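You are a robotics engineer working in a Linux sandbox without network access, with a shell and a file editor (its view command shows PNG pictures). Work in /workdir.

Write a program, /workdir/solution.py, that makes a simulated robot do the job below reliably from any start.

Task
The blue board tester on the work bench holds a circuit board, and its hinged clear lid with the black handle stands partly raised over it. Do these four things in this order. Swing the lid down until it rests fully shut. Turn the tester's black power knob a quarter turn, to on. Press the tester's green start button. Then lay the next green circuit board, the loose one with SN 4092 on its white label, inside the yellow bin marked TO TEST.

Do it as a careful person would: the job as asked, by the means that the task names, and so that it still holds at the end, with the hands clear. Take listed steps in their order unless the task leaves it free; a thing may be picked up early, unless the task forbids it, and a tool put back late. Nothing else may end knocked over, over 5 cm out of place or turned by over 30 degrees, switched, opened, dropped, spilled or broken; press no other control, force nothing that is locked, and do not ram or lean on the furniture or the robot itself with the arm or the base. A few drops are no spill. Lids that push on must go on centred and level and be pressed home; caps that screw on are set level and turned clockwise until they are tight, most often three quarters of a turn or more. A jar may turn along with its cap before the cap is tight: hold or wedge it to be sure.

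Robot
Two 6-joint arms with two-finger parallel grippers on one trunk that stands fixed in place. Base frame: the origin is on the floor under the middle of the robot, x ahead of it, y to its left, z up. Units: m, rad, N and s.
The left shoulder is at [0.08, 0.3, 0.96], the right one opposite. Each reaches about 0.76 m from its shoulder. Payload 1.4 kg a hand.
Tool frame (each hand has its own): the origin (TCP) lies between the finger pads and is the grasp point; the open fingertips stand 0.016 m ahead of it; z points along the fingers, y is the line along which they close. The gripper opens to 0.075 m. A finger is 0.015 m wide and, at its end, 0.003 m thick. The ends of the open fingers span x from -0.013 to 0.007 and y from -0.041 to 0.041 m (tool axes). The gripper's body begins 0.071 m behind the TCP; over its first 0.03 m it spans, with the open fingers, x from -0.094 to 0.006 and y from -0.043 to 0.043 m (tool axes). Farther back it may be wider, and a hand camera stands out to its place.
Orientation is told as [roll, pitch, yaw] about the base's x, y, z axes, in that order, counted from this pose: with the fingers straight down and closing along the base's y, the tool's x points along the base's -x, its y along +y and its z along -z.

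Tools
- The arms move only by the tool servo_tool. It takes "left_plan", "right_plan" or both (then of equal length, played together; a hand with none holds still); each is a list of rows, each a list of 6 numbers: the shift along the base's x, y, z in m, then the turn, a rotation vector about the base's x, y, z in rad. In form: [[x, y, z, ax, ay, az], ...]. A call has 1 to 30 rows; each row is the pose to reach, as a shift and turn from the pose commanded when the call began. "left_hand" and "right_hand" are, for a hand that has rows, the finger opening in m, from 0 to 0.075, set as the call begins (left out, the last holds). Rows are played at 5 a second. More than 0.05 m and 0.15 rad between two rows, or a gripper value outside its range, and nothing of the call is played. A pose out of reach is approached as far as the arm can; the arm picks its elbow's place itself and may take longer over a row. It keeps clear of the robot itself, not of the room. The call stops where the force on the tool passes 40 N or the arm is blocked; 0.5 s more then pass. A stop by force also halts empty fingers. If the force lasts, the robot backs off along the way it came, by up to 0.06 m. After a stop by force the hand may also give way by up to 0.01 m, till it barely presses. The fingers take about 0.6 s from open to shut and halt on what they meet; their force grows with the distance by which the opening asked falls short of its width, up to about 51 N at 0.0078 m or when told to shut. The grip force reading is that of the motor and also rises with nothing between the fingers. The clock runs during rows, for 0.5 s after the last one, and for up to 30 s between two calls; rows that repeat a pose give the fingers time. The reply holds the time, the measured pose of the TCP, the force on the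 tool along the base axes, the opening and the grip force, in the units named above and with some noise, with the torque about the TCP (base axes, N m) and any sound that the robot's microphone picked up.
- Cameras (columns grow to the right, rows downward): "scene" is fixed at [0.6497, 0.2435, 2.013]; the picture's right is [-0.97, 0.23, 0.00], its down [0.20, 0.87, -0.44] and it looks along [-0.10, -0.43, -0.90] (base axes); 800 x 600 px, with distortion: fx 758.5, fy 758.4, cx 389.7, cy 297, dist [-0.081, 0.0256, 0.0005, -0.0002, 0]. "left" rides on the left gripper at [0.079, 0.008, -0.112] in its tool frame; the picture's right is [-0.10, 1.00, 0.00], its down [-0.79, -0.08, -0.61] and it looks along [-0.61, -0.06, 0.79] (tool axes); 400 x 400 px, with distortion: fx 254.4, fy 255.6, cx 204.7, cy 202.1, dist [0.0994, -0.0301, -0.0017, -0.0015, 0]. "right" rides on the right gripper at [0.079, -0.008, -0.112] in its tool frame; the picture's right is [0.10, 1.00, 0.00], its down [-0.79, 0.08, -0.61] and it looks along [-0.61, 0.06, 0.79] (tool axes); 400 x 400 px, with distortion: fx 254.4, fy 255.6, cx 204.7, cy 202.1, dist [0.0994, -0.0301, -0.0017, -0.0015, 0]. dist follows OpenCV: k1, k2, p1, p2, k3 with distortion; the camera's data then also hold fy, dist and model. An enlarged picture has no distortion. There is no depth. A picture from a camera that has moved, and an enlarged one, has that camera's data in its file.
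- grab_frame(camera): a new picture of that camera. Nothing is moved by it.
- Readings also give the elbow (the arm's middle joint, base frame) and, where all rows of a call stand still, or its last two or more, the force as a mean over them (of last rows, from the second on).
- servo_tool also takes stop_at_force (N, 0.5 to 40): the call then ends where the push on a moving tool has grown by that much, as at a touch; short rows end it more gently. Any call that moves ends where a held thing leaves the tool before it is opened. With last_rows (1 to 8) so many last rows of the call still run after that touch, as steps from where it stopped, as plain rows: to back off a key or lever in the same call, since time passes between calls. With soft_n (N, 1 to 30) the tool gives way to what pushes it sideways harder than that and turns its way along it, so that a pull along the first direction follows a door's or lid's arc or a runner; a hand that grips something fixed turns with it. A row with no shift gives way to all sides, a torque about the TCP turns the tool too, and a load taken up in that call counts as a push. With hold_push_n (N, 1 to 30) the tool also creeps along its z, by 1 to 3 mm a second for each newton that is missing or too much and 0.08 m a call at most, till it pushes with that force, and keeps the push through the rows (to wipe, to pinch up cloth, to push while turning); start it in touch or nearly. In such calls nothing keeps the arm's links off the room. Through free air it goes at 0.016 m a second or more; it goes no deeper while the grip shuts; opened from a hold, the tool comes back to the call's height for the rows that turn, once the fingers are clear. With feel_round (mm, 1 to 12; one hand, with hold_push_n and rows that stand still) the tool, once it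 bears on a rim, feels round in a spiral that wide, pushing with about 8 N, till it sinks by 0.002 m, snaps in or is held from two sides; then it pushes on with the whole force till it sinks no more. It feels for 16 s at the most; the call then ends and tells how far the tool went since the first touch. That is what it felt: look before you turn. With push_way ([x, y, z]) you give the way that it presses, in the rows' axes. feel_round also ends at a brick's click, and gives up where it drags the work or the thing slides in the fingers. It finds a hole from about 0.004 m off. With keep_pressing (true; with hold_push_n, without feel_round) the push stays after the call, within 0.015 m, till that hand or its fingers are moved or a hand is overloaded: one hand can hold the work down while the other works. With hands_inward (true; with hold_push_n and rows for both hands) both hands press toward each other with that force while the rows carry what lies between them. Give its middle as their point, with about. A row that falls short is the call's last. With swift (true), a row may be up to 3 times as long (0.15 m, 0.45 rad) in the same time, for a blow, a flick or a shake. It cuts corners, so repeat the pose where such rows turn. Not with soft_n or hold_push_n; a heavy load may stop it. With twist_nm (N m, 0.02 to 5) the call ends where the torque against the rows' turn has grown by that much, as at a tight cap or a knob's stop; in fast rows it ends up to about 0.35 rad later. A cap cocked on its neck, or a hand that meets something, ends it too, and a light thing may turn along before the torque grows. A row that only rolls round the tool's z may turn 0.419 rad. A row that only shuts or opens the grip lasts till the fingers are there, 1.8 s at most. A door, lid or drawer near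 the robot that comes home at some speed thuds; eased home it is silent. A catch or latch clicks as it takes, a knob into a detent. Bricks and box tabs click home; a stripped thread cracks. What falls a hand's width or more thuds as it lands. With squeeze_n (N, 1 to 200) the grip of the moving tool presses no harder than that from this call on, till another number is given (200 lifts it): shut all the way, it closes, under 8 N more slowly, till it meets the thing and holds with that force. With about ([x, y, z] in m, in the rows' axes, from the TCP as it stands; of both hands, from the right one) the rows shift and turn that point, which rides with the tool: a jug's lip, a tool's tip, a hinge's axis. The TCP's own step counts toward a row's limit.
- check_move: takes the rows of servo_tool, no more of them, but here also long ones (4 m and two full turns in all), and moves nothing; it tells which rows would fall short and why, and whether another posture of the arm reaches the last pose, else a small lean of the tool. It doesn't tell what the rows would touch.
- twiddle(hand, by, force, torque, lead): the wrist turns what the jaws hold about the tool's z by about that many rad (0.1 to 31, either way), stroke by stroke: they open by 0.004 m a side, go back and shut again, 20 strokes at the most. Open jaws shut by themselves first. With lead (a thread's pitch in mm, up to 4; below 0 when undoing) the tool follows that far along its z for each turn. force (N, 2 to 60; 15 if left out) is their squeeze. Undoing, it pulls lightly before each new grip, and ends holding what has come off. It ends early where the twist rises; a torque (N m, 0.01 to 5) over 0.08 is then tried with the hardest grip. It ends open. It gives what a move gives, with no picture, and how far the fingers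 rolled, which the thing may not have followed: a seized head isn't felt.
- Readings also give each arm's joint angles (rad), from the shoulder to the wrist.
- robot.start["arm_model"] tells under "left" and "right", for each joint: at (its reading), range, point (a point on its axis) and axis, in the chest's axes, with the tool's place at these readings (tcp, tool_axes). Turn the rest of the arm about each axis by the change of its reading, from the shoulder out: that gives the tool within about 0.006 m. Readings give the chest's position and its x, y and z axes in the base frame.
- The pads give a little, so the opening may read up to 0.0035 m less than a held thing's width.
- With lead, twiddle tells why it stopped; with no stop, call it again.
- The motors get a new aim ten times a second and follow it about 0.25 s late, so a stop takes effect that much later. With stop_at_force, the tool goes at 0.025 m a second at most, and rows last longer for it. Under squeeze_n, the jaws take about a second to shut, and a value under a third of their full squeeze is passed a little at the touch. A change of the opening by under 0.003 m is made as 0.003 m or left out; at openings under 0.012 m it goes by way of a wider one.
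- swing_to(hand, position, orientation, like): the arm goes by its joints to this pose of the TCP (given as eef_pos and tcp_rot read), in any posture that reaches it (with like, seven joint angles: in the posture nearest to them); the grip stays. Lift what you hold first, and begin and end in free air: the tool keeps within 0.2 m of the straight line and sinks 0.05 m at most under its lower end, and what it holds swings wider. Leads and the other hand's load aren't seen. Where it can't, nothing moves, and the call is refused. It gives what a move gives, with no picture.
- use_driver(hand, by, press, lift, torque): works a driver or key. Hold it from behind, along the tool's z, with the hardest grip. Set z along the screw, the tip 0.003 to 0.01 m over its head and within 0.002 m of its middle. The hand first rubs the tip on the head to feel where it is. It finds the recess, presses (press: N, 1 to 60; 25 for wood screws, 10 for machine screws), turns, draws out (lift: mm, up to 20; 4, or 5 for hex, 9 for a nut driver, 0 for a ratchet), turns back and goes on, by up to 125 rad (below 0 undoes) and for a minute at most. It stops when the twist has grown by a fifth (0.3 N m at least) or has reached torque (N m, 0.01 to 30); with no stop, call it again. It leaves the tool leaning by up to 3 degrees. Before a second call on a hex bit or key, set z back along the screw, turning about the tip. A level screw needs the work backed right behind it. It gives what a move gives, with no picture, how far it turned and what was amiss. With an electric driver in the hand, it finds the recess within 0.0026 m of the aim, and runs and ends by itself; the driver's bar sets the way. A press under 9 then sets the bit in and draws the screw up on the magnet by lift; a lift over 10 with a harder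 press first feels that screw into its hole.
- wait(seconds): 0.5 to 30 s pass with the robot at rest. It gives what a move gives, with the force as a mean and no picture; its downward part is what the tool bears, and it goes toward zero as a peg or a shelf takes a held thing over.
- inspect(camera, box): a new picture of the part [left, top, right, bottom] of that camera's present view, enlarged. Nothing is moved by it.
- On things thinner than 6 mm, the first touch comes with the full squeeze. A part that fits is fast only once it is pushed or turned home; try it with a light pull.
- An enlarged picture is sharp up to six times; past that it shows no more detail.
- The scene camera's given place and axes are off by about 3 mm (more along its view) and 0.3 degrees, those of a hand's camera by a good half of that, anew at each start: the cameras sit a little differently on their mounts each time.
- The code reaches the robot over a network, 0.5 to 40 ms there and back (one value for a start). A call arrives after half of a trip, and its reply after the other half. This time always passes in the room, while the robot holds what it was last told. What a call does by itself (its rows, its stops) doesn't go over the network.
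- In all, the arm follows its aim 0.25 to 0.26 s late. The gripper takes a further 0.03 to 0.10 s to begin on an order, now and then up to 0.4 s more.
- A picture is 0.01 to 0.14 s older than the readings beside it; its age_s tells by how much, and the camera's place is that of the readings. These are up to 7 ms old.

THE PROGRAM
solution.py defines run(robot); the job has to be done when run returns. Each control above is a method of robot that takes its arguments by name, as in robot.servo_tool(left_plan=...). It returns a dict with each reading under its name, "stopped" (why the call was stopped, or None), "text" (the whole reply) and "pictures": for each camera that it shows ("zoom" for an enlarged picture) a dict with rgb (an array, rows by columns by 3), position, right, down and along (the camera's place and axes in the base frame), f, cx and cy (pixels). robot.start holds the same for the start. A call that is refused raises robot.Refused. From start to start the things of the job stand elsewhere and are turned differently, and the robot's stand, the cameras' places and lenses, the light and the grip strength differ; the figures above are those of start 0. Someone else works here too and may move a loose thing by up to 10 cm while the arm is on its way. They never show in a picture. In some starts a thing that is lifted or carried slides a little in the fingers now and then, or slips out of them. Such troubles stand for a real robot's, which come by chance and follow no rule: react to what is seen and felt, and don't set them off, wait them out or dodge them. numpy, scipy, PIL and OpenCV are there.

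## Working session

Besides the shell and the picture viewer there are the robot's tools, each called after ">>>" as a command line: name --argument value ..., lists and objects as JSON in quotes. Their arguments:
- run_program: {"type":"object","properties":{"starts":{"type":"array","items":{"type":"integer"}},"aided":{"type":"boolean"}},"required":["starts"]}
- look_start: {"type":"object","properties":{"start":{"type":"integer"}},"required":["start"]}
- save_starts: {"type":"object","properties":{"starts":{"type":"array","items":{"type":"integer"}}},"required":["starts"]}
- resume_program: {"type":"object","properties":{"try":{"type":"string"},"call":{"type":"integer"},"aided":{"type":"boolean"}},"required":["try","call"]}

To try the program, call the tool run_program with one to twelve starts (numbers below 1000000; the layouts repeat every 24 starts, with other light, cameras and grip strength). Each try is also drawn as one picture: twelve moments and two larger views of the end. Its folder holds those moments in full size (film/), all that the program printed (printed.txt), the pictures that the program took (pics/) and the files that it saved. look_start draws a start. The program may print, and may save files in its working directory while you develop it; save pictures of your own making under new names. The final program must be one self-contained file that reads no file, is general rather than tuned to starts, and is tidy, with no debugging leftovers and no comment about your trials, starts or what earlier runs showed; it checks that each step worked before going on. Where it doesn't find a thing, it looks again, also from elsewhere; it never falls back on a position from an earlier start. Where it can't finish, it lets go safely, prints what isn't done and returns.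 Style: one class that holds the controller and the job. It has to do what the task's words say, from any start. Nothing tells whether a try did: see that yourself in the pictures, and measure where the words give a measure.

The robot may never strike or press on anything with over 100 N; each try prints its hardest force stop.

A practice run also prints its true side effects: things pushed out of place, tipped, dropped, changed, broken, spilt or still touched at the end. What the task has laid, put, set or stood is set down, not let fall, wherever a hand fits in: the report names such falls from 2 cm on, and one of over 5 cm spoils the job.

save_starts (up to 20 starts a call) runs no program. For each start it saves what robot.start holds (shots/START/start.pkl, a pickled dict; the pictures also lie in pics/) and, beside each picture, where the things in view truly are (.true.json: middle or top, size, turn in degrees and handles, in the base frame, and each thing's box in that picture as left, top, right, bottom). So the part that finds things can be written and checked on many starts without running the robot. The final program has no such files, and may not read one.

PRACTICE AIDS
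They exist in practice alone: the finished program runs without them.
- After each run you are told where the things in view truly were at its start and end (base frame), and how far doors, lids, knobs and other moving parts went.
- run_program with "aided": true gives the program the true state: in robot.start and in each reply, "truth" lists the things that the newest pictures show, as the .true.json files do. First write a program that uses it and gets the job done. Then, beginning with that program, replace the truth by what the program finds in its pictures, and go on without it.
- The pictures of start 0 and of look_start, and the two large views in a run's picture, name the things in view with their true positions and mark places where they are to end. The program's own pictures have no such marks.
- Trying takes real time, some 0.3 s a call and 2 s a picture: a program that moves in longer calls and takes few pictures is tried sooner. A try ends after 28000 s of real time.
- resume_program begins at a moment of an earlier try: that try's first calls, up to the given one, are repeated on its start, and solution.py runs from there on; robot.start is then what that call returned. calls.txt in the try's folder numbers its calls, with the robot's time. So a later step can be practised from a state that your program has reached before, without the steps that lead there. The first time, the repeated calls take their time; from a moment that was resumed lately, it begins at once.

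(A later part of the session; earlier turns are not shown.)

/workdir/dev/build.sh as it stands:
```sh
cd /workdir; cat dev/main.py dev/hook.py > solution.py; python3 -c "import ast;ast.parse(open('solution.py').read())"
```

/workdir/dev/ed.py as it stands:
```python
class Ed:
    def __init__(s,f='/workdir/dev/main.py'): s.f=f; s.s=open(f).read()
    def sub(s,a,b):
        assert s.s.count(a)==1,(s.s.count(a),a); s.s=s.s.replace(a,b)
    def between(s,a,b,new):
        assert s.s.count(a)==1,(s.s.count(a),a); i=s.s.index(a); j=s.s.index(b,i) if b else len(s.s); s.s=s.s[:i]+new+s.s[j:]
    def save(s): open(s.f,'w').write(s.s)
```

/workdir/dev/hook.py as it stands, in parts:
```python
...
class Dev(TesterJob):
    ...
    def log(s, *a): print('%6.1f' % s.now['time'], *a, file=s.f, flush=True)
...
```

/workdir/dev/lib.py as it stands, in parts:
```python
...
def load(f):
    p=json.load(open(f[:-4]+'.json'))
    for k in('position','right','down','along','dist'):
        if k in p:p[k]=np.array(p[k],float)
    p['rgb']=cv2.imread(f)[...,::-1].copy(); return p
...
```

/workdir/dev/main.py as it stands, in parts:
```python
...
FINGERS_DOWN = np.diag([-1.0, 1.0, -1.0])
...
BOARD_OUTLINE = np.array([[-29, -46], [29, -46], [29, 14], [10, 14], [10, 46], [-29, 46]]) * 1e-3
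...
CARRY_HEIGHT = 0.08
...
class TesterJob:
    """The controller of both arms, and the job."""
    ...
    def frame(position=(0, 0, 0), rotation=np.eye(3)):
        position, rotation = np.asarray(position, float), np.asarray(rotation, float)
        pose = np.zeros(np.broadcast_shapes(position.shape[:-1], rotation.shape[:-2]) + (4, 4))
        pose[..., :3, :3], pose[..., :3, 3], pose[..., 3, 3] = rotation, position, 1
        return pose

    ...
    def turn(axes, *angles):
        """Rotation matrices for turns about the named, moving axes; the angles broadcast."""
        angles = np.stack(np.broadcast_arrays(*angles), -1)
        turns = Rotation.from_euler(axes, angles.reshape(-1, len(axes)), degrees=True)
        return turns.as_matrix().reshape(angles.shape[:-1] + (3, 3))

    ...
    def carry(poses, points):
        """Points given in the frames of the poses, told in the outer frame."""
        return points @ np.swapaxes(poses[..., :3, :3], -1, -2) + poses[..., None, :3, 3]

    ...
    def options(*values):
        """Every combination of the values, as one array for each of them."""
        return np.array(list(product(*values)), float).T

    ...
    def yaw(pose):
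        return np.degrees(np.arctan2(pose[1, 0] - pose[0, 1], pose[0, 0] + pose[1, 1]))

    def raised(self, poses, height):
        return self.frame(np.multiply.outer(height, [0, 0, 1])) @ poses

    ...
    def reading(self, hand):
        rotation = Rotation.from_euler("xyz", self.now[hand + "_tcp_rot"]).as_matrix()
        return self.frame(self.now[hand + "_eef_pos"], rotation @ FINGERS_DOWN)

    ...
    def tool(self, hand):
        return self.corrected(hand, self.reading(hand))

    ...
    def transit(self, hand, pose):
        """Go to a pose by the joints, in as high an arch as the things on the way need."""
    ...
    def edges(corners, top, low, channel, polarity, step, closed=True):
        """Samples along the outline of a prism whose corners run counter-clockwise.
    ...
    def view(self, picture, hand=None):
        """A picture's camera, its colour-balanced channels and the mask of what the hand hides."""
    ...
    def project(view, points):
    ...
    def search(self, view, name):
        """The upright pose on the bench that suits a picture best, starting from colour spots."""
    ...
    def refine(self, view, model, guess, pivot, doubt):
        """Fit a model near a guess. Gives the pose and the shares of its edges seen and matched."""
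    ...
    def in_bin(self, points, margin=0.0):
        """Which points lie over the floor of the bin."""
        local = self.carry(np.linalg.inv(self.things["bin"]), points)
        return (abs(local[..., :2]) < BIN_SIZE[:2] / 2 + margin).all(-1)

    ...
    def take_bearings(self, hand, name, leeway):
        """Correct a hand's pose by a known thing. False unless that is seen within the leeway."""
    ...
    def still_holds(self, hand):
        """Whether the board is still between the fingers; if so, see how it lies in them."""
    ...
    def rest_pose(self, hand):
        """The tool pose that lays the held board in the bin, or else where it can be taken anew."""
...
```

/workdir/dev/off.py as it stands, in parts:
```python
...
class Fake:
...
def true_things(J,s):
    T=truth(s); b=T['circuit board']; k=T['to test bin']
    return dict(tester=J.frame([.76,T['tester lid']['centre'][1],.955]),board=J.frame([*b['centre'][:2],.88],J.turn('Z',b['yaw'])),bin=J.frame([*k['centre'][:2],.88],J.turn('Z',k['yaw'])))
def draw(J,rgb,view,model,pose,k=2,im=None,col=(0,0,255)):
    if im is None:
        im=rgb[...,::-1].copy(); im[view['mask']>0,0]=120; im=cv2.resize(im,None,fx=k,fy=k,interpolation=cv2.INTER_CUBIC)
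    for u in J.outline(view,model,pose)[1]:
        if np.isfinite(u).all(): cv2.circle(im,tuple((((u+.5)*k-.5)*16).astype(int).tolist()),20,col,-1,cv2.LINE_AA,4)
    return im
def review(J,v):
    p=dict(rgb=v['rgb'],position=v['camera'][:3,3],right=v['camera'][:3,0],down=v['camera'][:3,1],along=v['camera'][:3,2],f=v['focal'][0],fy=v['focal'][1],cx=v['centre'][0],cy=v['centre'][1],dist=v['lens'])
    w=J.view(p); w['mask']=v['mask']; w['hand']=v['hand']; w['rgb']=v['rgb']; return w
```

View /workdir/dev/m.png

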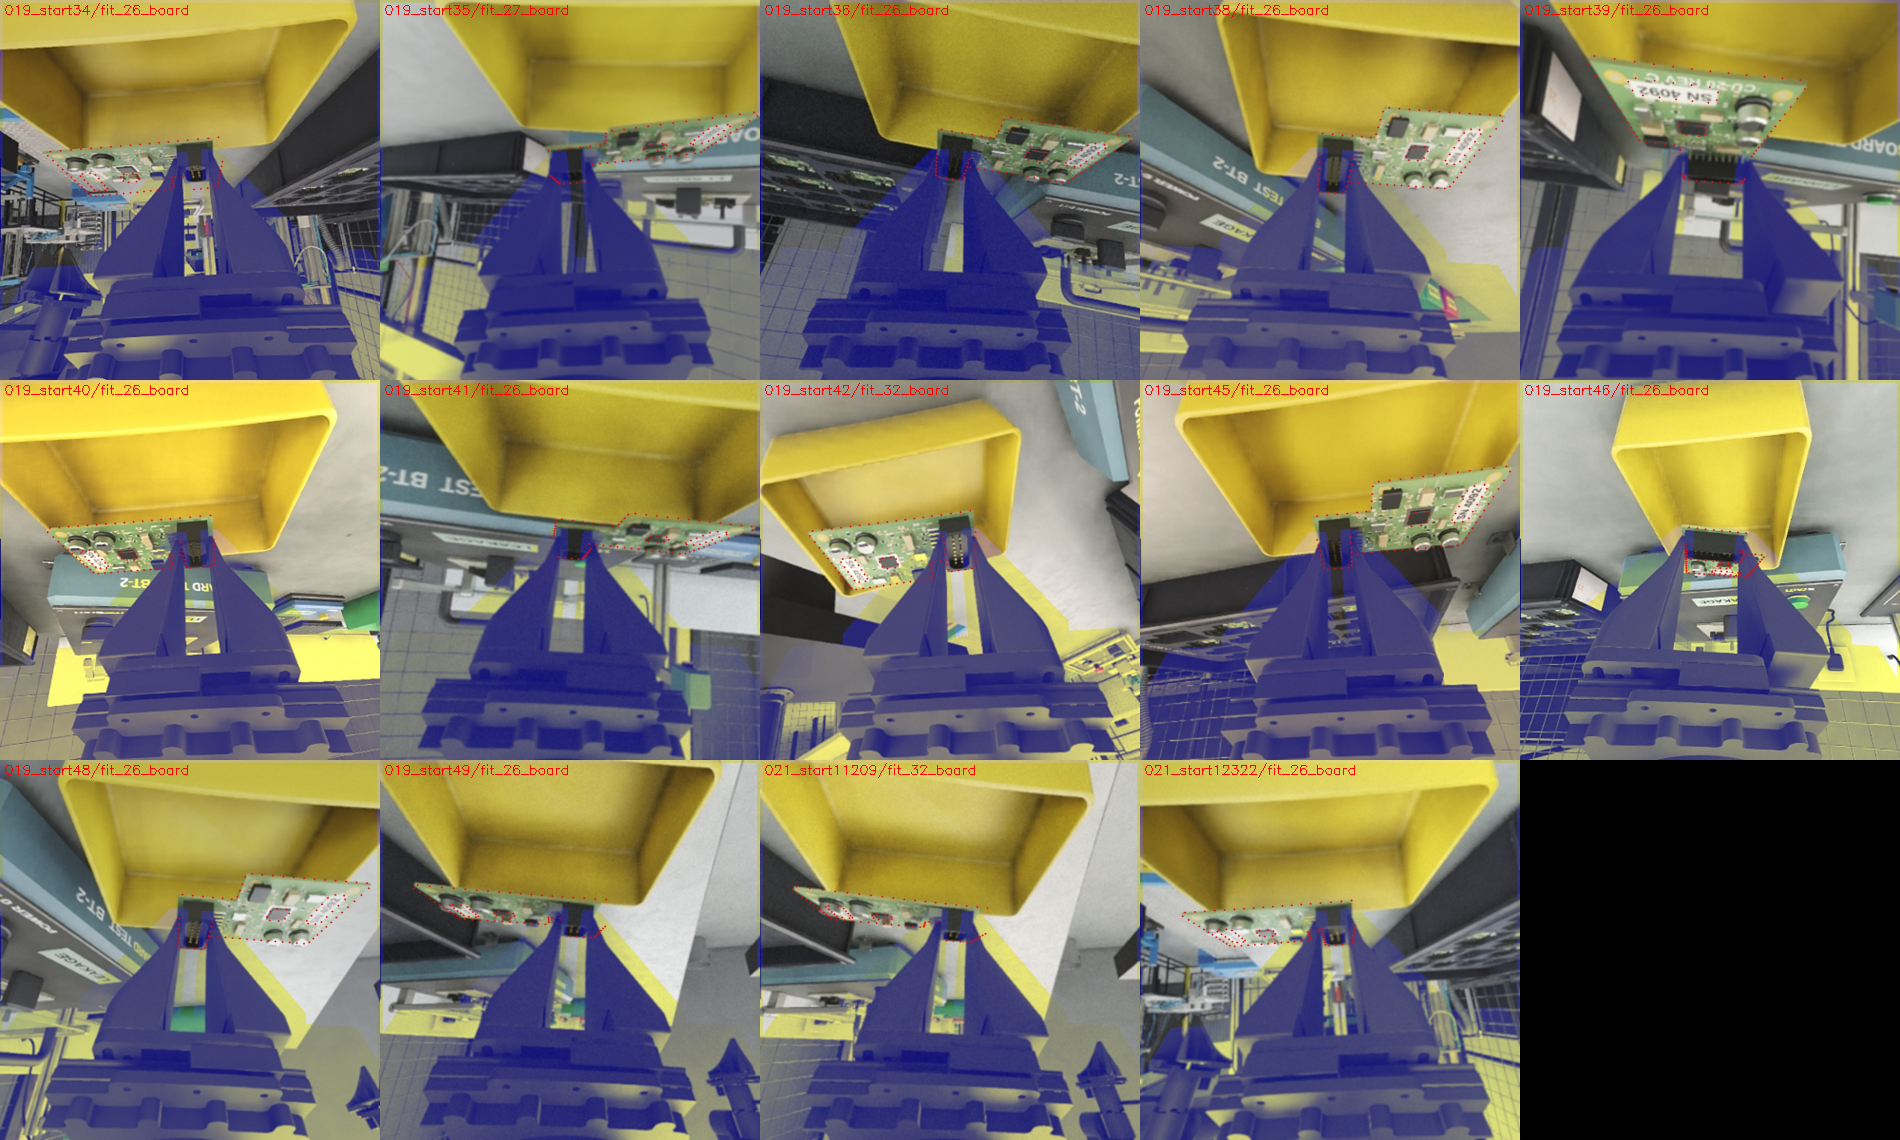

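```bash
cd /workdir/dev; cat > v11.py <<'E'
from off import *
import glob,re,os
rows=[]; ims=[]
C=np.array([0,0,.007])
for d in sorted(glob.glob('../runs/01[4-9]_*'))+sorted(glob.glob('../runs/02[1-9]_*')):
    if not os.path.exists(d+'/log.txt'): continue
    s=int(d.split('start')[1]); L=open(d+'/log.txt').read().split('\n')
    for i,l in enumerate(L):
        if 'BINMOVED False' not in l: continue
        m=re.search(r'FIT (\d+) board',L[i+1])
        if not m or not os.path.exists(f'{d}/fit_{int(m.group(1)):02d}.pkl'): continue
        F=pickle.load(open(f'{d}/fit_{int(m.group(1)):02d}.pkl','rb'))
        J=TesterJob(Fake(s)); J.things=F['things']; v=review(J,F['view']); B=F['pose']; K=J.things['bin']
        t=re.search(r'\[([-\d.]+), ([-\d.]+), ([-\d.]+)\], ([-\d.]+), (\d+)\)',L[i-1])
        v['mask']=v['mask'].copy()
        px=J.project(v,J.carry(B,np.vstack([np.c_[BOARD_OUTLINE,np.full(6,z)] for z in (0,.008)]))).astype(np.int32)
        v['mask']|=cv2.dilate(cv2.fillConvexPoly(np.zeros_like(v['mask']),cv2.convexHull(px),1),np.ones((9,9),np.uint8))
        doubt=np.array([0.04, 0.04, 0.04, 0.007, 0.007, 0.006])
        P,seen,mt=J.refine(v,J.models['bin'],K,F['pivot'],doubt)
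        out=f'{d[8:]:16s} seen {seen:.2f} m {mt:.2f} '
        D=P@np.linalg.inv(K); out+=f"d {(J.carry(D,F['pivot'][None])[0]-F['pivot'])*1e3} {np.degrees(Rotation.from_matrix(D[:3,:3]).as_rotvec())}"
        if t:
            TK=true_things(J,s)['bin']
            if np.linalg.norm((TK-K)[:2,3])<.02:
                TK=TK@J.frame(rotation=J.turn('Z',180*round((J.yaw(K)-J.yaw(TK))/180)))
                tb=J.frame([float(x) for x in t.groups()[:3]],J.turn('Z',float(t.group(4)))); tr=np.linalg.inv(TK)@tb
                es=[]
                for k in (K,P):
                    r=np.linalg.inv(k)@B@J.frame(C); es+= [*((r-tr)[:3,3]*1e3),(J.yaw(r)-J.yaw(tr)+180)%360-180]
                rows.append(es); out+=f' before {np.array(es[:4])} after {np.array(es[4:])}'
        print(out)
        im=draw(J,v['rgb'],v,J.models['bin'],K,1,col=(255,0,0)); ims.append(draw(J,None,v,J.models['bin'],P,1,im)[:260])
r=np.array(rows); print(len(r),'rms',np.sqrt((r**2).mean(0)),'max',abs(r).max(0))
ims=ims[-30:]
while len(ims)%5: ims.append(0*ims[0])
cv2.imwrite('m.png',np.vstack([np.hstack(ims[i:i+5]) for i in range(0,len(ims),5)]))
E
python3 v11.py
```

```text
014_start10      seen 0.36 m 0.95 d [0.7 0.6 3.4] [0.6 0.3 0.0] before [-1.5 -8.2  6.2 -4.5] after [-0.8 -7.6  2.8 -4.5]
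014_start12      seen 0.29 m 1.00 d [ 3.8 -5.5 -1.3] [-1.0 -2.5 -2.1] before [ 7.5  2.9 -0.0 -1.8] after [ 2.0 -2.9  2.4  0.4]
014_start13      seen 0.38 m 0.86 d [ 2.3 -1.0 -1.9] [-1.2  0.7 -0.9] before [ 1.3 -1.7  0.5 -0.5] after [-1.3 -1.0  2.7  0.3]
014_start14      seen 0.57 m 0.91 d [ 1.6  5.0 -0.3] [-1.6  0.0 -0.7] before [ 0.4 -1.5  2.5 -0.2] after [-1.7  3.3  3.1  0.4]
014_start4       seen 0.43 m 0.96 d [1.5 3.6 1.5] [-0.5 -1.0 -1.9] before [ 6.3  4.9  5.5 -4.6] after [ 4.2  6.9  3.4 -2.6]
014_start5       seen 0.18 m 1.00 d [-0.5 -2.3  0.4] [-0.7 -0.0 -0.1] before [0.6 4.0 3.6 0.4] after [3.1 3.1 3.7 0.4]
014_start6       seen 0.32 m 1.00 d [ -2.1 -11.7   1.9] [-2.8 -0.1 -0.2] before [-11.2  -0.4   1.0  -0.3] after [ 0.8  3.0  1.1 -0.1]
014_start7       seen 0.41 m 1.00 d [ 2.5 -5.8 -1.4] [-1.8  1.1 -0.6] before [-5.9  2.1  1.3 -0.5] after [0.8 1.8 2.4 0.0]
014_start8       seen 0.00 m 0.00 d [0.0 0.0 0.0] [0.0 0.0 0.0] before [-2.6  6.5  0.0 -1.9] after [-2.6  6.5  0.0 -1.9]
014_start8       seen 0.27 m 1.00 d [ 6.0 -6.2 -8.5] [-2.5  1.2 -0.4] before [ 4.4 -7.2 -8.9 -0.6] after [-3.2 -2.3  1.0 -0.2]
014_start9       seen 0.54 m 1.00 d [3.6 4.4 0.6] [-0.6 -0.1 -0.4] before [ 3.4 -1.4  3.1 -1.3] after [-0.4  2.4  2.1 -0.9]
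015_start16      seen 0.36 m 1.00 d [-1.6  3.0 -0.1] [-0.6  1.8 -0.7] before [ 5.4  2.6  2.5 -0.9] after [ 2.2  1.5  3.2 -0.2]
015_start18      seen 0.66 m 0.89 d [  3.8 -10.3  -0.2] [-2.3  2.6 -0.7] before [ 8.7 -3.8  4.4 -1.5] after [-0.0  2.8  3.7 -0.8]
015_start21      seen 0.32 m 0.94 d [4.1 0.5 5.4] [-0.9 -0.4  0.6] before [-0.4 -3.9  7.5  0.2] after [-1.1 -0.1  2.7 -0.4]
015_start24      seen 0.25 m 1.00 d [ 6.3 -1.0  4.0] [ 0.6 -0.7 -1.3] before [ 6.2  6.1 -1.1 -0.8] after [-0.0  3.7 -4.7  0.5]
015_start37      seen 0.34 m 1.00 d [ 1.0 -3.6 -2.8] [-1.5 -0.4 -1.3] before [-2.8  2.8 -1.3  0.0] after [ 0.3 -1.0  1.3  1.3]
016_start25      seen 0.36 m 1.00 d [ 3.5 -5.0 -8.6] [-1.1 -0.9 -0.3]
016_start26      seen 0.27 m 0.93 d [-2.3 -4.8  6.1] [-2.1  0.4 -0.5]
016_start27      seen 0.38 m 1.00 d [-0.9 -4.8 -6.8] [-0.5 -0.5  0.4]
016_start28      seen 0.38 m 0.95 d [ 1.9 -0.4  0.6] [-0.4 -1.8 -0.6]
016_start29      seen 0.43 m 0.96 d [-4.1 -0.3  3.7] [-1.0  0.9 -0.9]
016_start30      seen 0.34 m 1.00 d [-0.5 -9.8  1.6] [-2.1 -0.4  0.2]
016_start31      seen 0.32 m 0.94 d [ 3.4 -5.7 -0.8] [-1.2  1.3 -0.8]
016_start32      seen 0.27 m 1.00 d [ 3.4 -6.2 -8.1] [-3.9 -0.5 -0.2]
016_start33      seen 0.54 m 0.97 d [ 5.1  5.5 -0.3] [-0.3 -0.2 -0.6]
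016_start43      seen 0.34 m 1.00 d [-1.1  0.1 -2.3] [-0.6  1.2 -0.9]
016_start44      seen 0.38 m 0.95 d [-3.2  1.8 -2.9] [ 0.0 -0.2 -0.1]
016_start47      seen 0.27 m 1.00 d [-1.9  0.5  1.4] [ 0.6 -0.2 -0.5]
017_start1       seen 0.39 m 1.00 d [ 1.0 -2.7 -8.7] [-0.7 -0.2  0.1] before [-2.3 -8.1 -3.0 -2.3] after [-4.2 -6.0  5.6 -2.4]
017_start2       seen 0.32 m 1.00 d [-6.7  0.6  1.5] [-2.5  1.4  3.1] before [-3.3 -8.8  5.4  3.6] after [ 3.2 -9.1  2.8  0.6]
017_start4       seen 0.00 m 0.00 d [0.0 0.0 0.0] [0.0 0.0 0.0] before [  8.0  -3.0 -21.5  -8.5] after [  8.0  -3.0 -21.5  -8.5]
017_start4       seen 0.20 m 0.91 d [-0.2  3.7  0.1] [ 1.3  0.4 -0.1] before [ 5.8 -1.8  3.0 -1.2] after [ 2.0  0.2  2.3 -1.1]
017_start5       seen 0.21 m 1.00 d [-1.6 -1.9  1.1] [-0.6  0.0  0.2] before [-1.3 -5.6  5.2 -0.4] after [-3.2 -3.5  4.4 -0.7]
017_start7       seen 0.45 m 1.00 d [ 2.2 -5.6 -1.5] [-1.8  1.1 -0.5] before [ 5.4 -2.8  0.5  0.5] after [-1.0 -2.4  1.7  1.0]
018_start0       seen 0.34 m 0.68 d [2.9 2.7 4.6] [ 0.9 -0.7 -0.4] before [ -2.5 -10.6   0.3   0.3] after [-0.7 -6.3 -4.0  0.8]
018_start1       seen 0.39 m 1.00 d [ 1.0 -2.8 -9.0] [-0.6 -0.2  0.3] before [-2.8 -6.4 -3.2 -0.5] after [-4.8 -4.3  5.6 -0.7]
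018_start10      seen 0.36 m 0.95 d [-0.2 -0.0  1.7] [0.4 0.6 0.6] before [-0.6 -8.2  4.2 -3.7] after [-0.8 -8.4  2.3 -4.3]
018_start15      seen 0.36 m 1.00 d [2.8 8.1 1.4] [ 1.7 -0.7  0.3] before [ 8.0 -0.8  2.8  0.5] after [-0.1  3.6  2.5  0.2]
018_start18      seen 0.62 m 0.89 d [ 0.7 -7.1  1.3] [-0.5  1.7 -0.3] before [ 4.5 -2.0  5.0 -0.9] after [ 0.2  3.6  2.9 -0.6]
018_start2       seen 0.25 m 1.00 d [-1.3 -2.3  5.3] [-1.4 -0.0 -0.6] before [ 2.5 -0.5  5.8 -1.5] after [ 0.6 -3.4  0.8 -0.7]
018_start20      seen 0.46 m 1.00 d [-0.6  1.4  0.2] [ 0.9 -0.7  0.2] before [-2.0 -2.3  1.2 -1.1] after [-1.4 -0.8  1.8 -1.3]
018_start3       seen 0.29 m 0.94 d [ 1.8 -0.2 -2.5] [-1.3 -0.8  0.1] before [-1.6  1.1 -1.4  0.9] after [ 0.3 -0.1  1.2  0.6]
019_start34      seen 0.38 m 1.00 d [ 1.9 -0.9  3.5] [ 1.7 -0.3  0.9]
019_start35      seen 0.30 m 1.00 d [-0.9 -2.8  2.7] [-0.6 -0.2 -0.4]
019_start36      seen 0.29 m 1.00 d [ 2.0 -4.5 -1.8] [-0.6 -1.8 -2.1]
019_start38      seen 0.27 m 0.87 d [-0.2  2.7  0.6] [0.5 0.0 0.0]
019_start39      seen 0.20 m 0.82 d [-1.7 11.7 -3.6] [ 1.3  1.0 -1.2]
019_start40      seen 0.32 m 0.94 d [-0.7  3.2 -0.4] [-0.0  1.0 -0.7]
019_start41      seen 0.30 m 1.00 d [ 3.3 -0.2 -2.5] [-0.4 -0.9 -0.6]
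019_start42      seen 0.66 m 0.97 d [  2.4 -14.8   0.4] [-1.6  0.9 -0.7]
019_start45      seen 0.25 m 0.86 d [ 2.5 -0.9  3.3] [-0.5 -0.5  0.4]
019_start46      seen 0.46 m 1.00 d [ 6.8 -6.0 -4.0] [-1.1  0.7  0.4]
019_start48      seen 0.32 m 0.89 d [ 5.5  4.0 -0.7] [ 1.5 -2.2 -0.6]
019_start49      seen 0.38 m 1.00 d [ 1.9 -4.5 -8.5] [-1.0 -0.8 -0.5]
021_start11209   seen 0.36 m 1.00 d [-0.0 -2.7 -9.1] [-0.9 -0.0 -0.2] before [ 1.9 10.5 -2.3 -5.5] after [ 3.0  7.9  6.7 -5.2]
021_start12322   seen 0.38 m 0.90 d [2.8 1.8 3.4] [1.5 0.2 0.9] before [ 4.4  8.7  4.8 -2.4] after [ 1.1  7.5  1.9 -3.3]
32 rms [4.8 5.4 5.4 2.5 2.5 4.5 4.9 2.3] max [11.2 10.6 21.5  8.5  8.0  9.1 21.5  8.5]
```

View /workdir/dev/m.png

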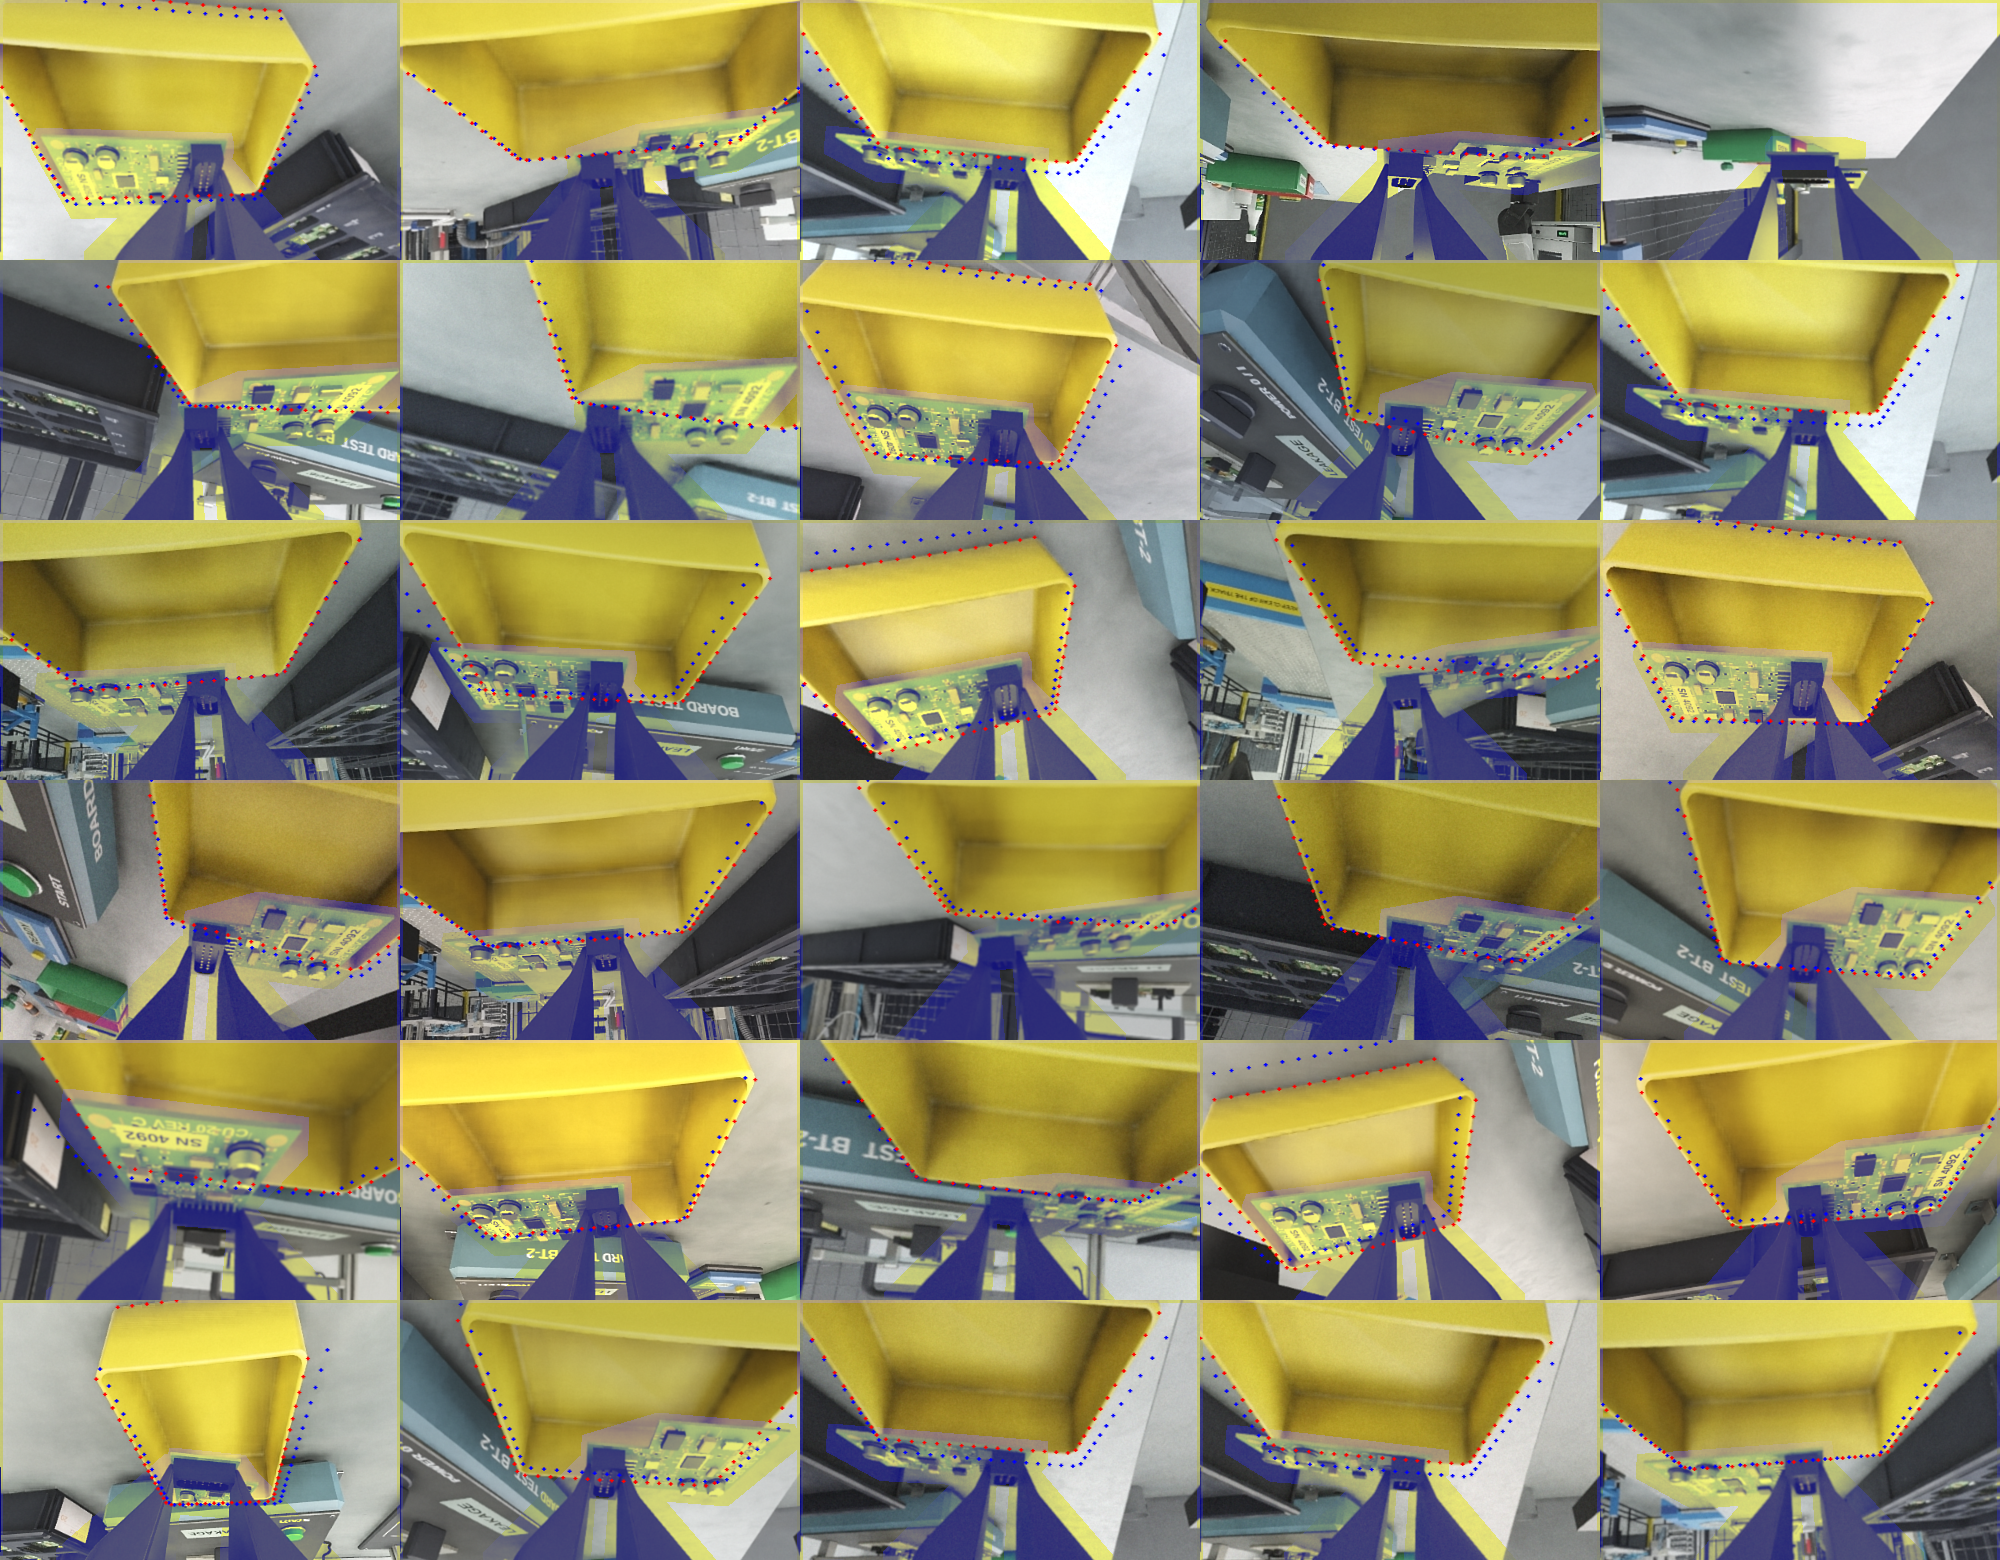

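```bash
cd /workdir/dev; cat > v12.py <<'E'
from off import *
import glob,re,os
rows=[]; ims=[]
C=np.array([0,0,.007])
inv=np.linalg.inv
V=dict(nominal=None,iso=np.array([.08,.08,.08,.004,.004,.004]),a=np.array([.02,.08,.02,.004,.002,.004]),b=np.array([.01,.05,.01,.003,.002,.003]),c=np.array([.005,.04,.005,.002,.0015,.002]))
R={k:[] for k in V}
for d in sorted(glob.glob('../runs/01[4-9]_*'))+sorted(glob.glob('../runs/02[1-9]_*')):
    if not os.path.exists(d+'/log.txt'): continue
    s=int(d.split('start')[1]); L=open(d+'/log.txt').read().split('\n')
    for i,l in enumerate(L):
        if 'BINMOVED False' not in l: continue
        m=re.search(r'FIT (\d+) board',L[i+1]); t=re.search(r'\[([-\d.]+), ([-\d.]+), ([-\d.]+)\], ([-\d.]+), (\d+)\)',L[i-1])
        if not m or not t or not os.path.exists(f'{d}/fit_{int(m.group(1)):02d}.pkl'): continue
        j=max(k for k in range(i) if 'line/pick_up' in L[k]); m0=re.search(r'FIT (\d+) board',L[j+1]); t0=re.search(r'\], ([-\d.]+), (\d+)\)',L[j])
        F0,F=[pickle.load(open(f'{d}/fit_{int(x.group(1)):02d}.pkl','rb')) for x in (m0,m)]
        J=TesterJob(Fake(s)); J.things=F['things']; v0,v=review(J,F0['view']),review(J,F['view']); K=J.things['bin']; h=v['hand']
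        CT=inv(J.reading(h))@J.view(J.robot.start['pictures'][h])['camera']
        w=dict(v,mask=v['mask'].copy())
        px=J.project(v,J.carry(F['pose'],np.vstack([np.c_[BOARD_OUTLINE,np.full(6,z)] for z in (0,.008)]))).astype(np.int32)
        w['mask']|=cv2.dilate(cv2.fillConvexPoly(np.zeros_like(v['mask']),cv2.convexHull(px),1),np.ones((9,9),np.uint8))
        P,seen,mt=J.refine(w,J.models['bin'],K,F['pivot'],np.array([0.04, 0.04, 0.04, 0.007, 0.007, 0.006]))
        TK=true_things(J,s)['bin']
        if np.linalg.norm((TK-K)[:2,3])>.02 or seen<.1: continue
        TK=TK@J.frame(rotation=J.turn('Z',180*round((J.yaw(K)-J.yaw(TK))/180)))
        tr=inv(TK)@J.frame([float(x) for x in t.groups()[:3]],J.turn('Z',float(t.group(4))))
        load0=CT@inv(v0['camera'])@F0['guess']; e=Rotation.from_matrix(inv(load0)[:3,:3]@FINGERS_DOWN).as_euler('ZXY',degrees=True)
        out=f'{d[8:]:14s} grasp {e.round().astype(int)} tilt {t0.group(2)}'
        for k,db in V.items():
            load=load0
            if db is not None:
                for u in (v0,v):
                    p,sn,mt=J.refine(dict(u,camera=CT),J.models['board'],load,np.zeros(3),db)
                    if sn>.25 and mt>.6: load=p
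            r=inv(P)@v['camera']@inv(CT)@load@J.frame(C); es=np.array([*((r-tr)[:3,3]*1e3),(J.yaw(r)-J.yaw(tr)+180)%360-180,np.degrees(np.arccos(r[2,2]))-int(t.group(5))]); R[k].append(es)
            out+=f' | {es.round().astype(int)}'
        print(out)
for k,r in R.items(): r=np.array(r); print(k,len(r),'mean',r.mean(0),'rms',np.sqrt((r**2).mean(0)),'max',abs(r).max(0))
E
python3 v12.py
```

```text
014_start10    grasp [  0   0 -35] tilt 1 | [ 2 -5 -1 -1  1] | [                  -1                   -7                    3                   -4 -9223372036854775808] | [                   0                   -6                    2                   -3 -9223372036854775808] | [ 0 -6  2 -1  0] | [ 1 -5  2 -1  0]
014_start12    grasp [-180  -13  -35] tilt 7 | [0 0 8 0 5] | [ 2 -3  2  0 -1] | [ 2 -2  2  1 -1] | [ 0  2 -5  1  3] | [ 3 -1 -3  1  5]
014_start13    grasp [  0   0 -15] tilt 3 | [0 1 6 0 3] | [-1 -1  3  0 -1] | [-1 -1  3  0 -1] | [-1 -1  2  0 -1] | [-1  0  1  0  0]
014_start14    grasp [-180    0  -15] tilt 0 | [ 1  1  6  1 -6] | [-2  3  3  0  0] | [-2  3  3  1  0] | [-2  3  3  1  0] | [-2  3  3  1 -1]
014_start4     grasp [  0   0 -45] tilt 0 | [ 0  2 -1  0  0] | [-1  5  2 -6  1] | [-1  1  1  0  1] | [0 4 1 0 1] | [0 2 1 0 0]
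014_start5     grasp [-180  -13  -15] tilt 4 | [5 4 7 0 1] | [3 3 4 0 0] | [3 3 3 1 0] | [3 2 3 1 1] | [3 2 1 1 2]
014_start6     grasp [180   0 -25] tilt 0 | [5 4 0 0 0] | [1 3 1 0 0] | [1 3 1 0 0] | [1 3 1 0 0] | [1 3 1 0 0]
014_start7     grasp [  0   0 -15] tilt 1 | [1 1 3 0 0] | [ 1  2  2  0 -1] | [ 1  2  2  0 -1] | [1 2 2 0 0] | [1 2 3 0 0]
014_start8     grasp [  0  13 -25] tilt 5 | [-2 -5  5  1  2] | [-3 -2  1  0  0] | [-3 -2  1  0  0] | [-3 -1  0 -1  0] | [-4 -1 -1  0  2]
014_start9     grasp [  0   0 -15] tilt 0 | [-1  3 -1 -1  0] | [ 0  2  2 -1  0] | [ 0  2  2 -1  0] | [ 0  2  2 -1  0] | [-1  2  2 -1  0]
015_start16    grasp [  0   0 -25] tilt 0 | [0 0 1 0 1] | [2 1 3 0 0] | [2 1 3 0 0] | [2 1 3 0 0] | [1 0 3 0 0]
015_start18    grasp [  0  13 -15] tilt 5 | [-3  1  3  1  0] | [ 0  3  4 -1  1] | [ 0  2  2 -1  1] | [-1 -1 -1  0  0] | [-1 -1 -3  1  0]
015_start21    grasp [-180    0  -25] tilt 1 | [ 0 -4  1  0 -3] | [-1  0  3  0 -1] | [-1  0  2  0 -1] | [-1 -1  2  0 -1] | [-1 -2  1  1 -2]
015_start24    grasp [180   0 -25] tilt 1 | [-2  6 -9  1  1] | [ 0  4 -5  1  1] | [ 0  4 -5  1  1] | [ 0  4 -5  1  1] | [ 0  4 -5  1  1]
015_start37    grasp [  0   0 -25] tilt 0 | [ 0 -1  1  1  0] | [ 0 -1  1  1  0] | [ 0 -1  1  1  0] | [ 0 -1  1  1  0] | [ 0 -2  1  1  0]
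017_start1     grasp [  0   0 -45] tilt 0 | [ 0  3 -1  1  0] | [-5 -6  6 -2  1] | [-3 -5  5  0  0] | [-1  0  2  1 -1] | [-1  2  1  1 -1]
017_start2     grasp [-180    0  -45] tilt 1 | [ 1 -5  1  2  1] | [ 3 -9  3  1  2] | [ 3 -9  2  2  1] | [ 3 -8  2  2  1] | [ 3 -8  2  2  1]
017_start4     grasp [180 -13 -35] tilt 8 | [ 4 -3  6 -1 -9] | [ 2  0  2 -1  0] | [ 2 -1  2  0 -1] | [-1 -8 -3 -1 -8] | [ 4 -3  6 -1 -9]
017_start5     grasp [-180  -13  -25] tilt 5 | [-6 -1  8 -1 -6] | [-3 -4  4 -1  0] | [-3 -3  4  0  0] | [-2 -1  0 -1 -5] | [-2 -2  0 -1 -5]
017_start7     grasp [  0   0 -15] tilt 1 | [-1 -3  0  1  0] | [-1 -2  2  1 -1] | [-1 -2  2  1 -1] | [-1 -2  2  1 -1] | [-1 -2  2  1 -1]
018_start0     grasp [180   0 -25] tilt 1 | [ 0 -8 -5  1  1] | [-1 -6 -4  1  1] | [-1 -6 -4  1  1] | [-1 -6 -4  1  1] | [-1 -6 -4  1  1]
018_start1     grasp [  0   0 -45] tilt 1 | [ 0  5  1  1 -1] | [-5 -4  6 -1  0] | [-4 -3  5  1 -1] | [-1 -1  3  1  0] | [ 0  3  1  1 -3]
018_start10    grasp [  0   0 -35] tilt 0 | [ 2 -4 -1 -1  1] | [-1 -8  2 -4 -1] | [ 0 -7  2 -3 -1] | [ 0 -6  2 -1  0] | [ 1 -5  1 -1  0]
018_start15    grasp [  0  13 -25] tilt 8 | [-2  0  7  0  8] | [0 4 2 0 0] | [ 0  3  2 -1  1] | [-1  0 -4  0  7] | [ 0  1 -3  0  8]
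018_start18    grasp [  0  13 -15] tilt 3 | [-2  2  2  1 -2] | [ 0  4  3 -1 -1] | [ 0  3  3 -1 -1] | [ 0  3  2 -1 -1] | [                  -1                    1                   -1                    1 -9223372036854775808]
018_start2     grasp [-180    0  -45] tilt 1 | [ 0 -1  0  0 -1] | [ 1 -3  1 -1  0] | [ 0 -3  1  0  0] | [ 1 -3  1  0  0] | [ 0 -2  0  0 -1]
018_start20    grasp [  0  13 -15] tilt 8 | [ 0  0  8 -1  8] | [-1 -1  2 -1  0] | [-2  0  0 -3  2] | [-1  4 -4 -2  6] | [-3  0 -2 -1  8]
018_start3     grasp [-180  -13  -25] tilt 7 | [ 2 -2  6  0 -7] | [0 0 1 1 0] | [0 0 1 1 0] | [ 0 -5 -4  0 -5] | [ 2 -2  6  0 -7]
021_start11209 grasp [  0   0 -45] tilt 1 | [ 0 -1  1  1 -1] | [ 3  8  7 -6  0] | [2 7 6 0 0] | [ 2  5  5  1 -1] | [ 0  0  2  1 -2]
021_start12322 grasp [  0   0 -35] tilt 0 | [-1  4  0 -1  2] | [ 1  7  2 -3  0] | [ 1  7  2 -2  0] | [ 1  7  2 -1  1] | [ 0  6  2 -1  1]
nominal 30 mean [ 0.1 -0.2  2.1  0.3  0.0] rms [2.2 3.3 4.4 0.8 3.7] max [5.7 8.2 8.5 2.0 8.9]
iso 30 mean [-0.2 -0.3  2.3 -0.9  nan] rms [2.0 4.4 3.2 2.1 nan] max [4.8 9.4 6.8 6.3 nan]
a 30 mean [-0.2 -0.4  1.9 -0.2  nan] rms [1.7 3.9 2.9 1.2 nan] max [3.8 8.6 6.2 3.1 nan]
b 30 mean [-0.1 -0.3  0.4  0.0 -0.0] rms [1.3 3.8 2.8 0.9 2.7] max [3.1 8.4 5.2 2.3 7.5]
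c 30 mean [ 0.1 -0.3  0.6  0.2  nan] rms [1.7 3.1 2.6 0.8 nan] max [4.4 8.2 6.0 2.0 nan]/workdir/dev/v12.py:35: RuntimeWarning: invalid value encountered in arccos
  r=inv(P)@v['camera']@inv(CT)@load@J.frame(C); es=np.array([*((r-tr)[:3,3]*1e3),(J.yaw(r)-J.yaw(tr)+180)%360-180,np.degrees(np.arccos(r[2,2]))-int(t.group(5))]); R[k].append(es)
/workdir/dev/v12.py:36: RuntimeWarning: invalid value encountered in cast
  out+=f' | {es.round().astype(int)}'
```

```bash
cd /workdir/dev; sed -i 's/^V=dict.*/V=dict(a=np.array([.02,.08,.02,.004,.002,.004]),d=np.array([.025,.05,.015,.002,.002,.002]),e=np.array([.03,.06,.015,.003,.002,.003]),f=np.array([.03,.06,.01,.002,.002,.002]),g=np.array([.04,.06,.02,.0015,.0015,.0015]))/; s/np.arccos(r\[2,2\])/np.arccos(min(1,r[2,2]))/' v12.py; python3 v12.py | tail -5
```

```text
a 30 mean [-0.1 -0.4  1.9 -0.1 -0.1] rms [1.8 3.9 2.9 1.2 0.8] max [4.2 8.6 6.2 3.1 1.8]
d 30 mean [-0.1 -0.2  1.5 -0.1 -0.1] rms [1.5 3.2 2.4 1.0 0.7] max [3.2 7.9 5.2 2.7 1.5]
e 30 mean [-0.1 -0.1  1.8 -0.2 -0.1] rms [1.7 3.4 2.6 1.0 0.6] max [3.1 8.4 5.0 2.7 1.4]
f 30 mean [-0.2 -0.2  1.3 -0.2 -0.1] rms [1.5 3.1 2.3 1.1 0.8] max [3.1 7.7 5.2 2.4 2.4]
g 30 mean [-0.2 -0.1  1.4 -0.2 -0.2] rms [1.4 3.2 2.3 1.2 0.7] max [3.4 7.2 5.6 3.0 1.5]
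```

```bash
cd /workdir/dev; python3 - <<'E'
from ed import Ed
e=Ed()
e.sub('''CONNECTOR = np.array([-0.0095''','''BOARD_CORNERS = np.c_[BOARD_OUTLINE, np.zeros(len(BOARD_OUTLINE))]
CONNECTOR = np.array([-0.0095''')
e.sub('''            rim = self.edges(BOARD_OUTLINE, 0, 0, 0, 0, 0.02)[:, :3]
            rim = np.vstack([rim, np.c_[BOARD_OUTLINE, np.zeros(len(BOARD_OUTLINE))]])
''','''            rim = np.vstack([self.edges(BOARD_OUTLINE, 0, 0, 0, 0, 0.02)[:, :3], BOARD_CORNERS])
''')
e.sub('''corners = self.carry(poses, np.c_[BOARD_OUTLINE, np.zeros(len(BOARD_OUTLINE))])''','''corners = self.carry(poses, BOARD_CORNERS)''')
e.sub('''        corners = np.c_[BOARD_OUTLINE, np.zeros(len(BOARD_OUTLINE))]
        return self.in_bin(self.carry(self.things["board"], corners)).all()''','''        return self.in_bin(self.carry(self.things["board"], BOARD_CORNERS)).all()''')
e.between('''            parts = [finger, finger * [1, -1, 1],''','''        view["mask"][:3] =''','''            body = self.options([-0.095, 0.008], [-0.055, 0.055], [-0.06, -0.09]).T
            for part in (finger, finger * [1, -1, 1], body):
                self.hide(view, self.carry(tool, part))
''')
e.sub('''    def snap(self, camera):''','''    def hide(self, view, points):
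        """Mask the part of a view that the hull of some points covers, with a margin."""
        hull = cv2.convexHull(self.project(view, points).astype(np.int32))
        cv2.fillConvexPoly(view["mask"], hull, 1)
        cv2.polylines(view["mask"], [hull], True, 1, 14)

    def snap(self, camera):''')
e.sub('''        view, tcp = self.snap(hand), self.tool(hand)[:3, 3]
''','''        view, tool = self.snap(hand), self.tool(hand)
        if self.load[hand] is not None:
            self.hide(view, self.carry(tool @ self.load[hand], BOARD_CORNERS))
''')
e.sub('''guess, tcp, doubt) for guess''','''guess, tool[:3, 3], doubt) for guess''')
e.between('''        tool = self.tool(hand)
        doubt = np.array([0.08''','''        return True

    def bin_has_moved''','''        view = self.snap(hand)
        view["camera"] = np.linalg.inv(self.tool(hand)) @ view["camera"]
        doubt = np.array([0.03, 0.06, 0.012, 0.0025, 0.002, 0.0025])   # the play between the pads
        pose, seen, matched = self.refine(view, self.models["board"], self.load[hand],
                                          np.zeros(3), doubt)
        if seen > 0.25 and matched > 0.6:
            self.load[hand] = pose
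''')
e.sub('''            if not self.still_holds(hand):
                return
            pose = self.rest_pose(hand)
            self.transit(hand, self.raised(pose, CARRY_HEIGHT - 0.005))''','''            if not self.still_holds(hand):
                return
            self.take_bearings(hand, "bin", 0.025)
            pose = self.rest_pose(hand)
            self.transit(hand, self.raised(pose, CARRY_HEIGHT - 0.005))''')
e.save()
E
awk 'length>100' main.py; bash build.sh
```

```text
        fits = [self.refine(view, self.models[name], guess, tool[:3, 3], doubt) for guess in guesses]
```

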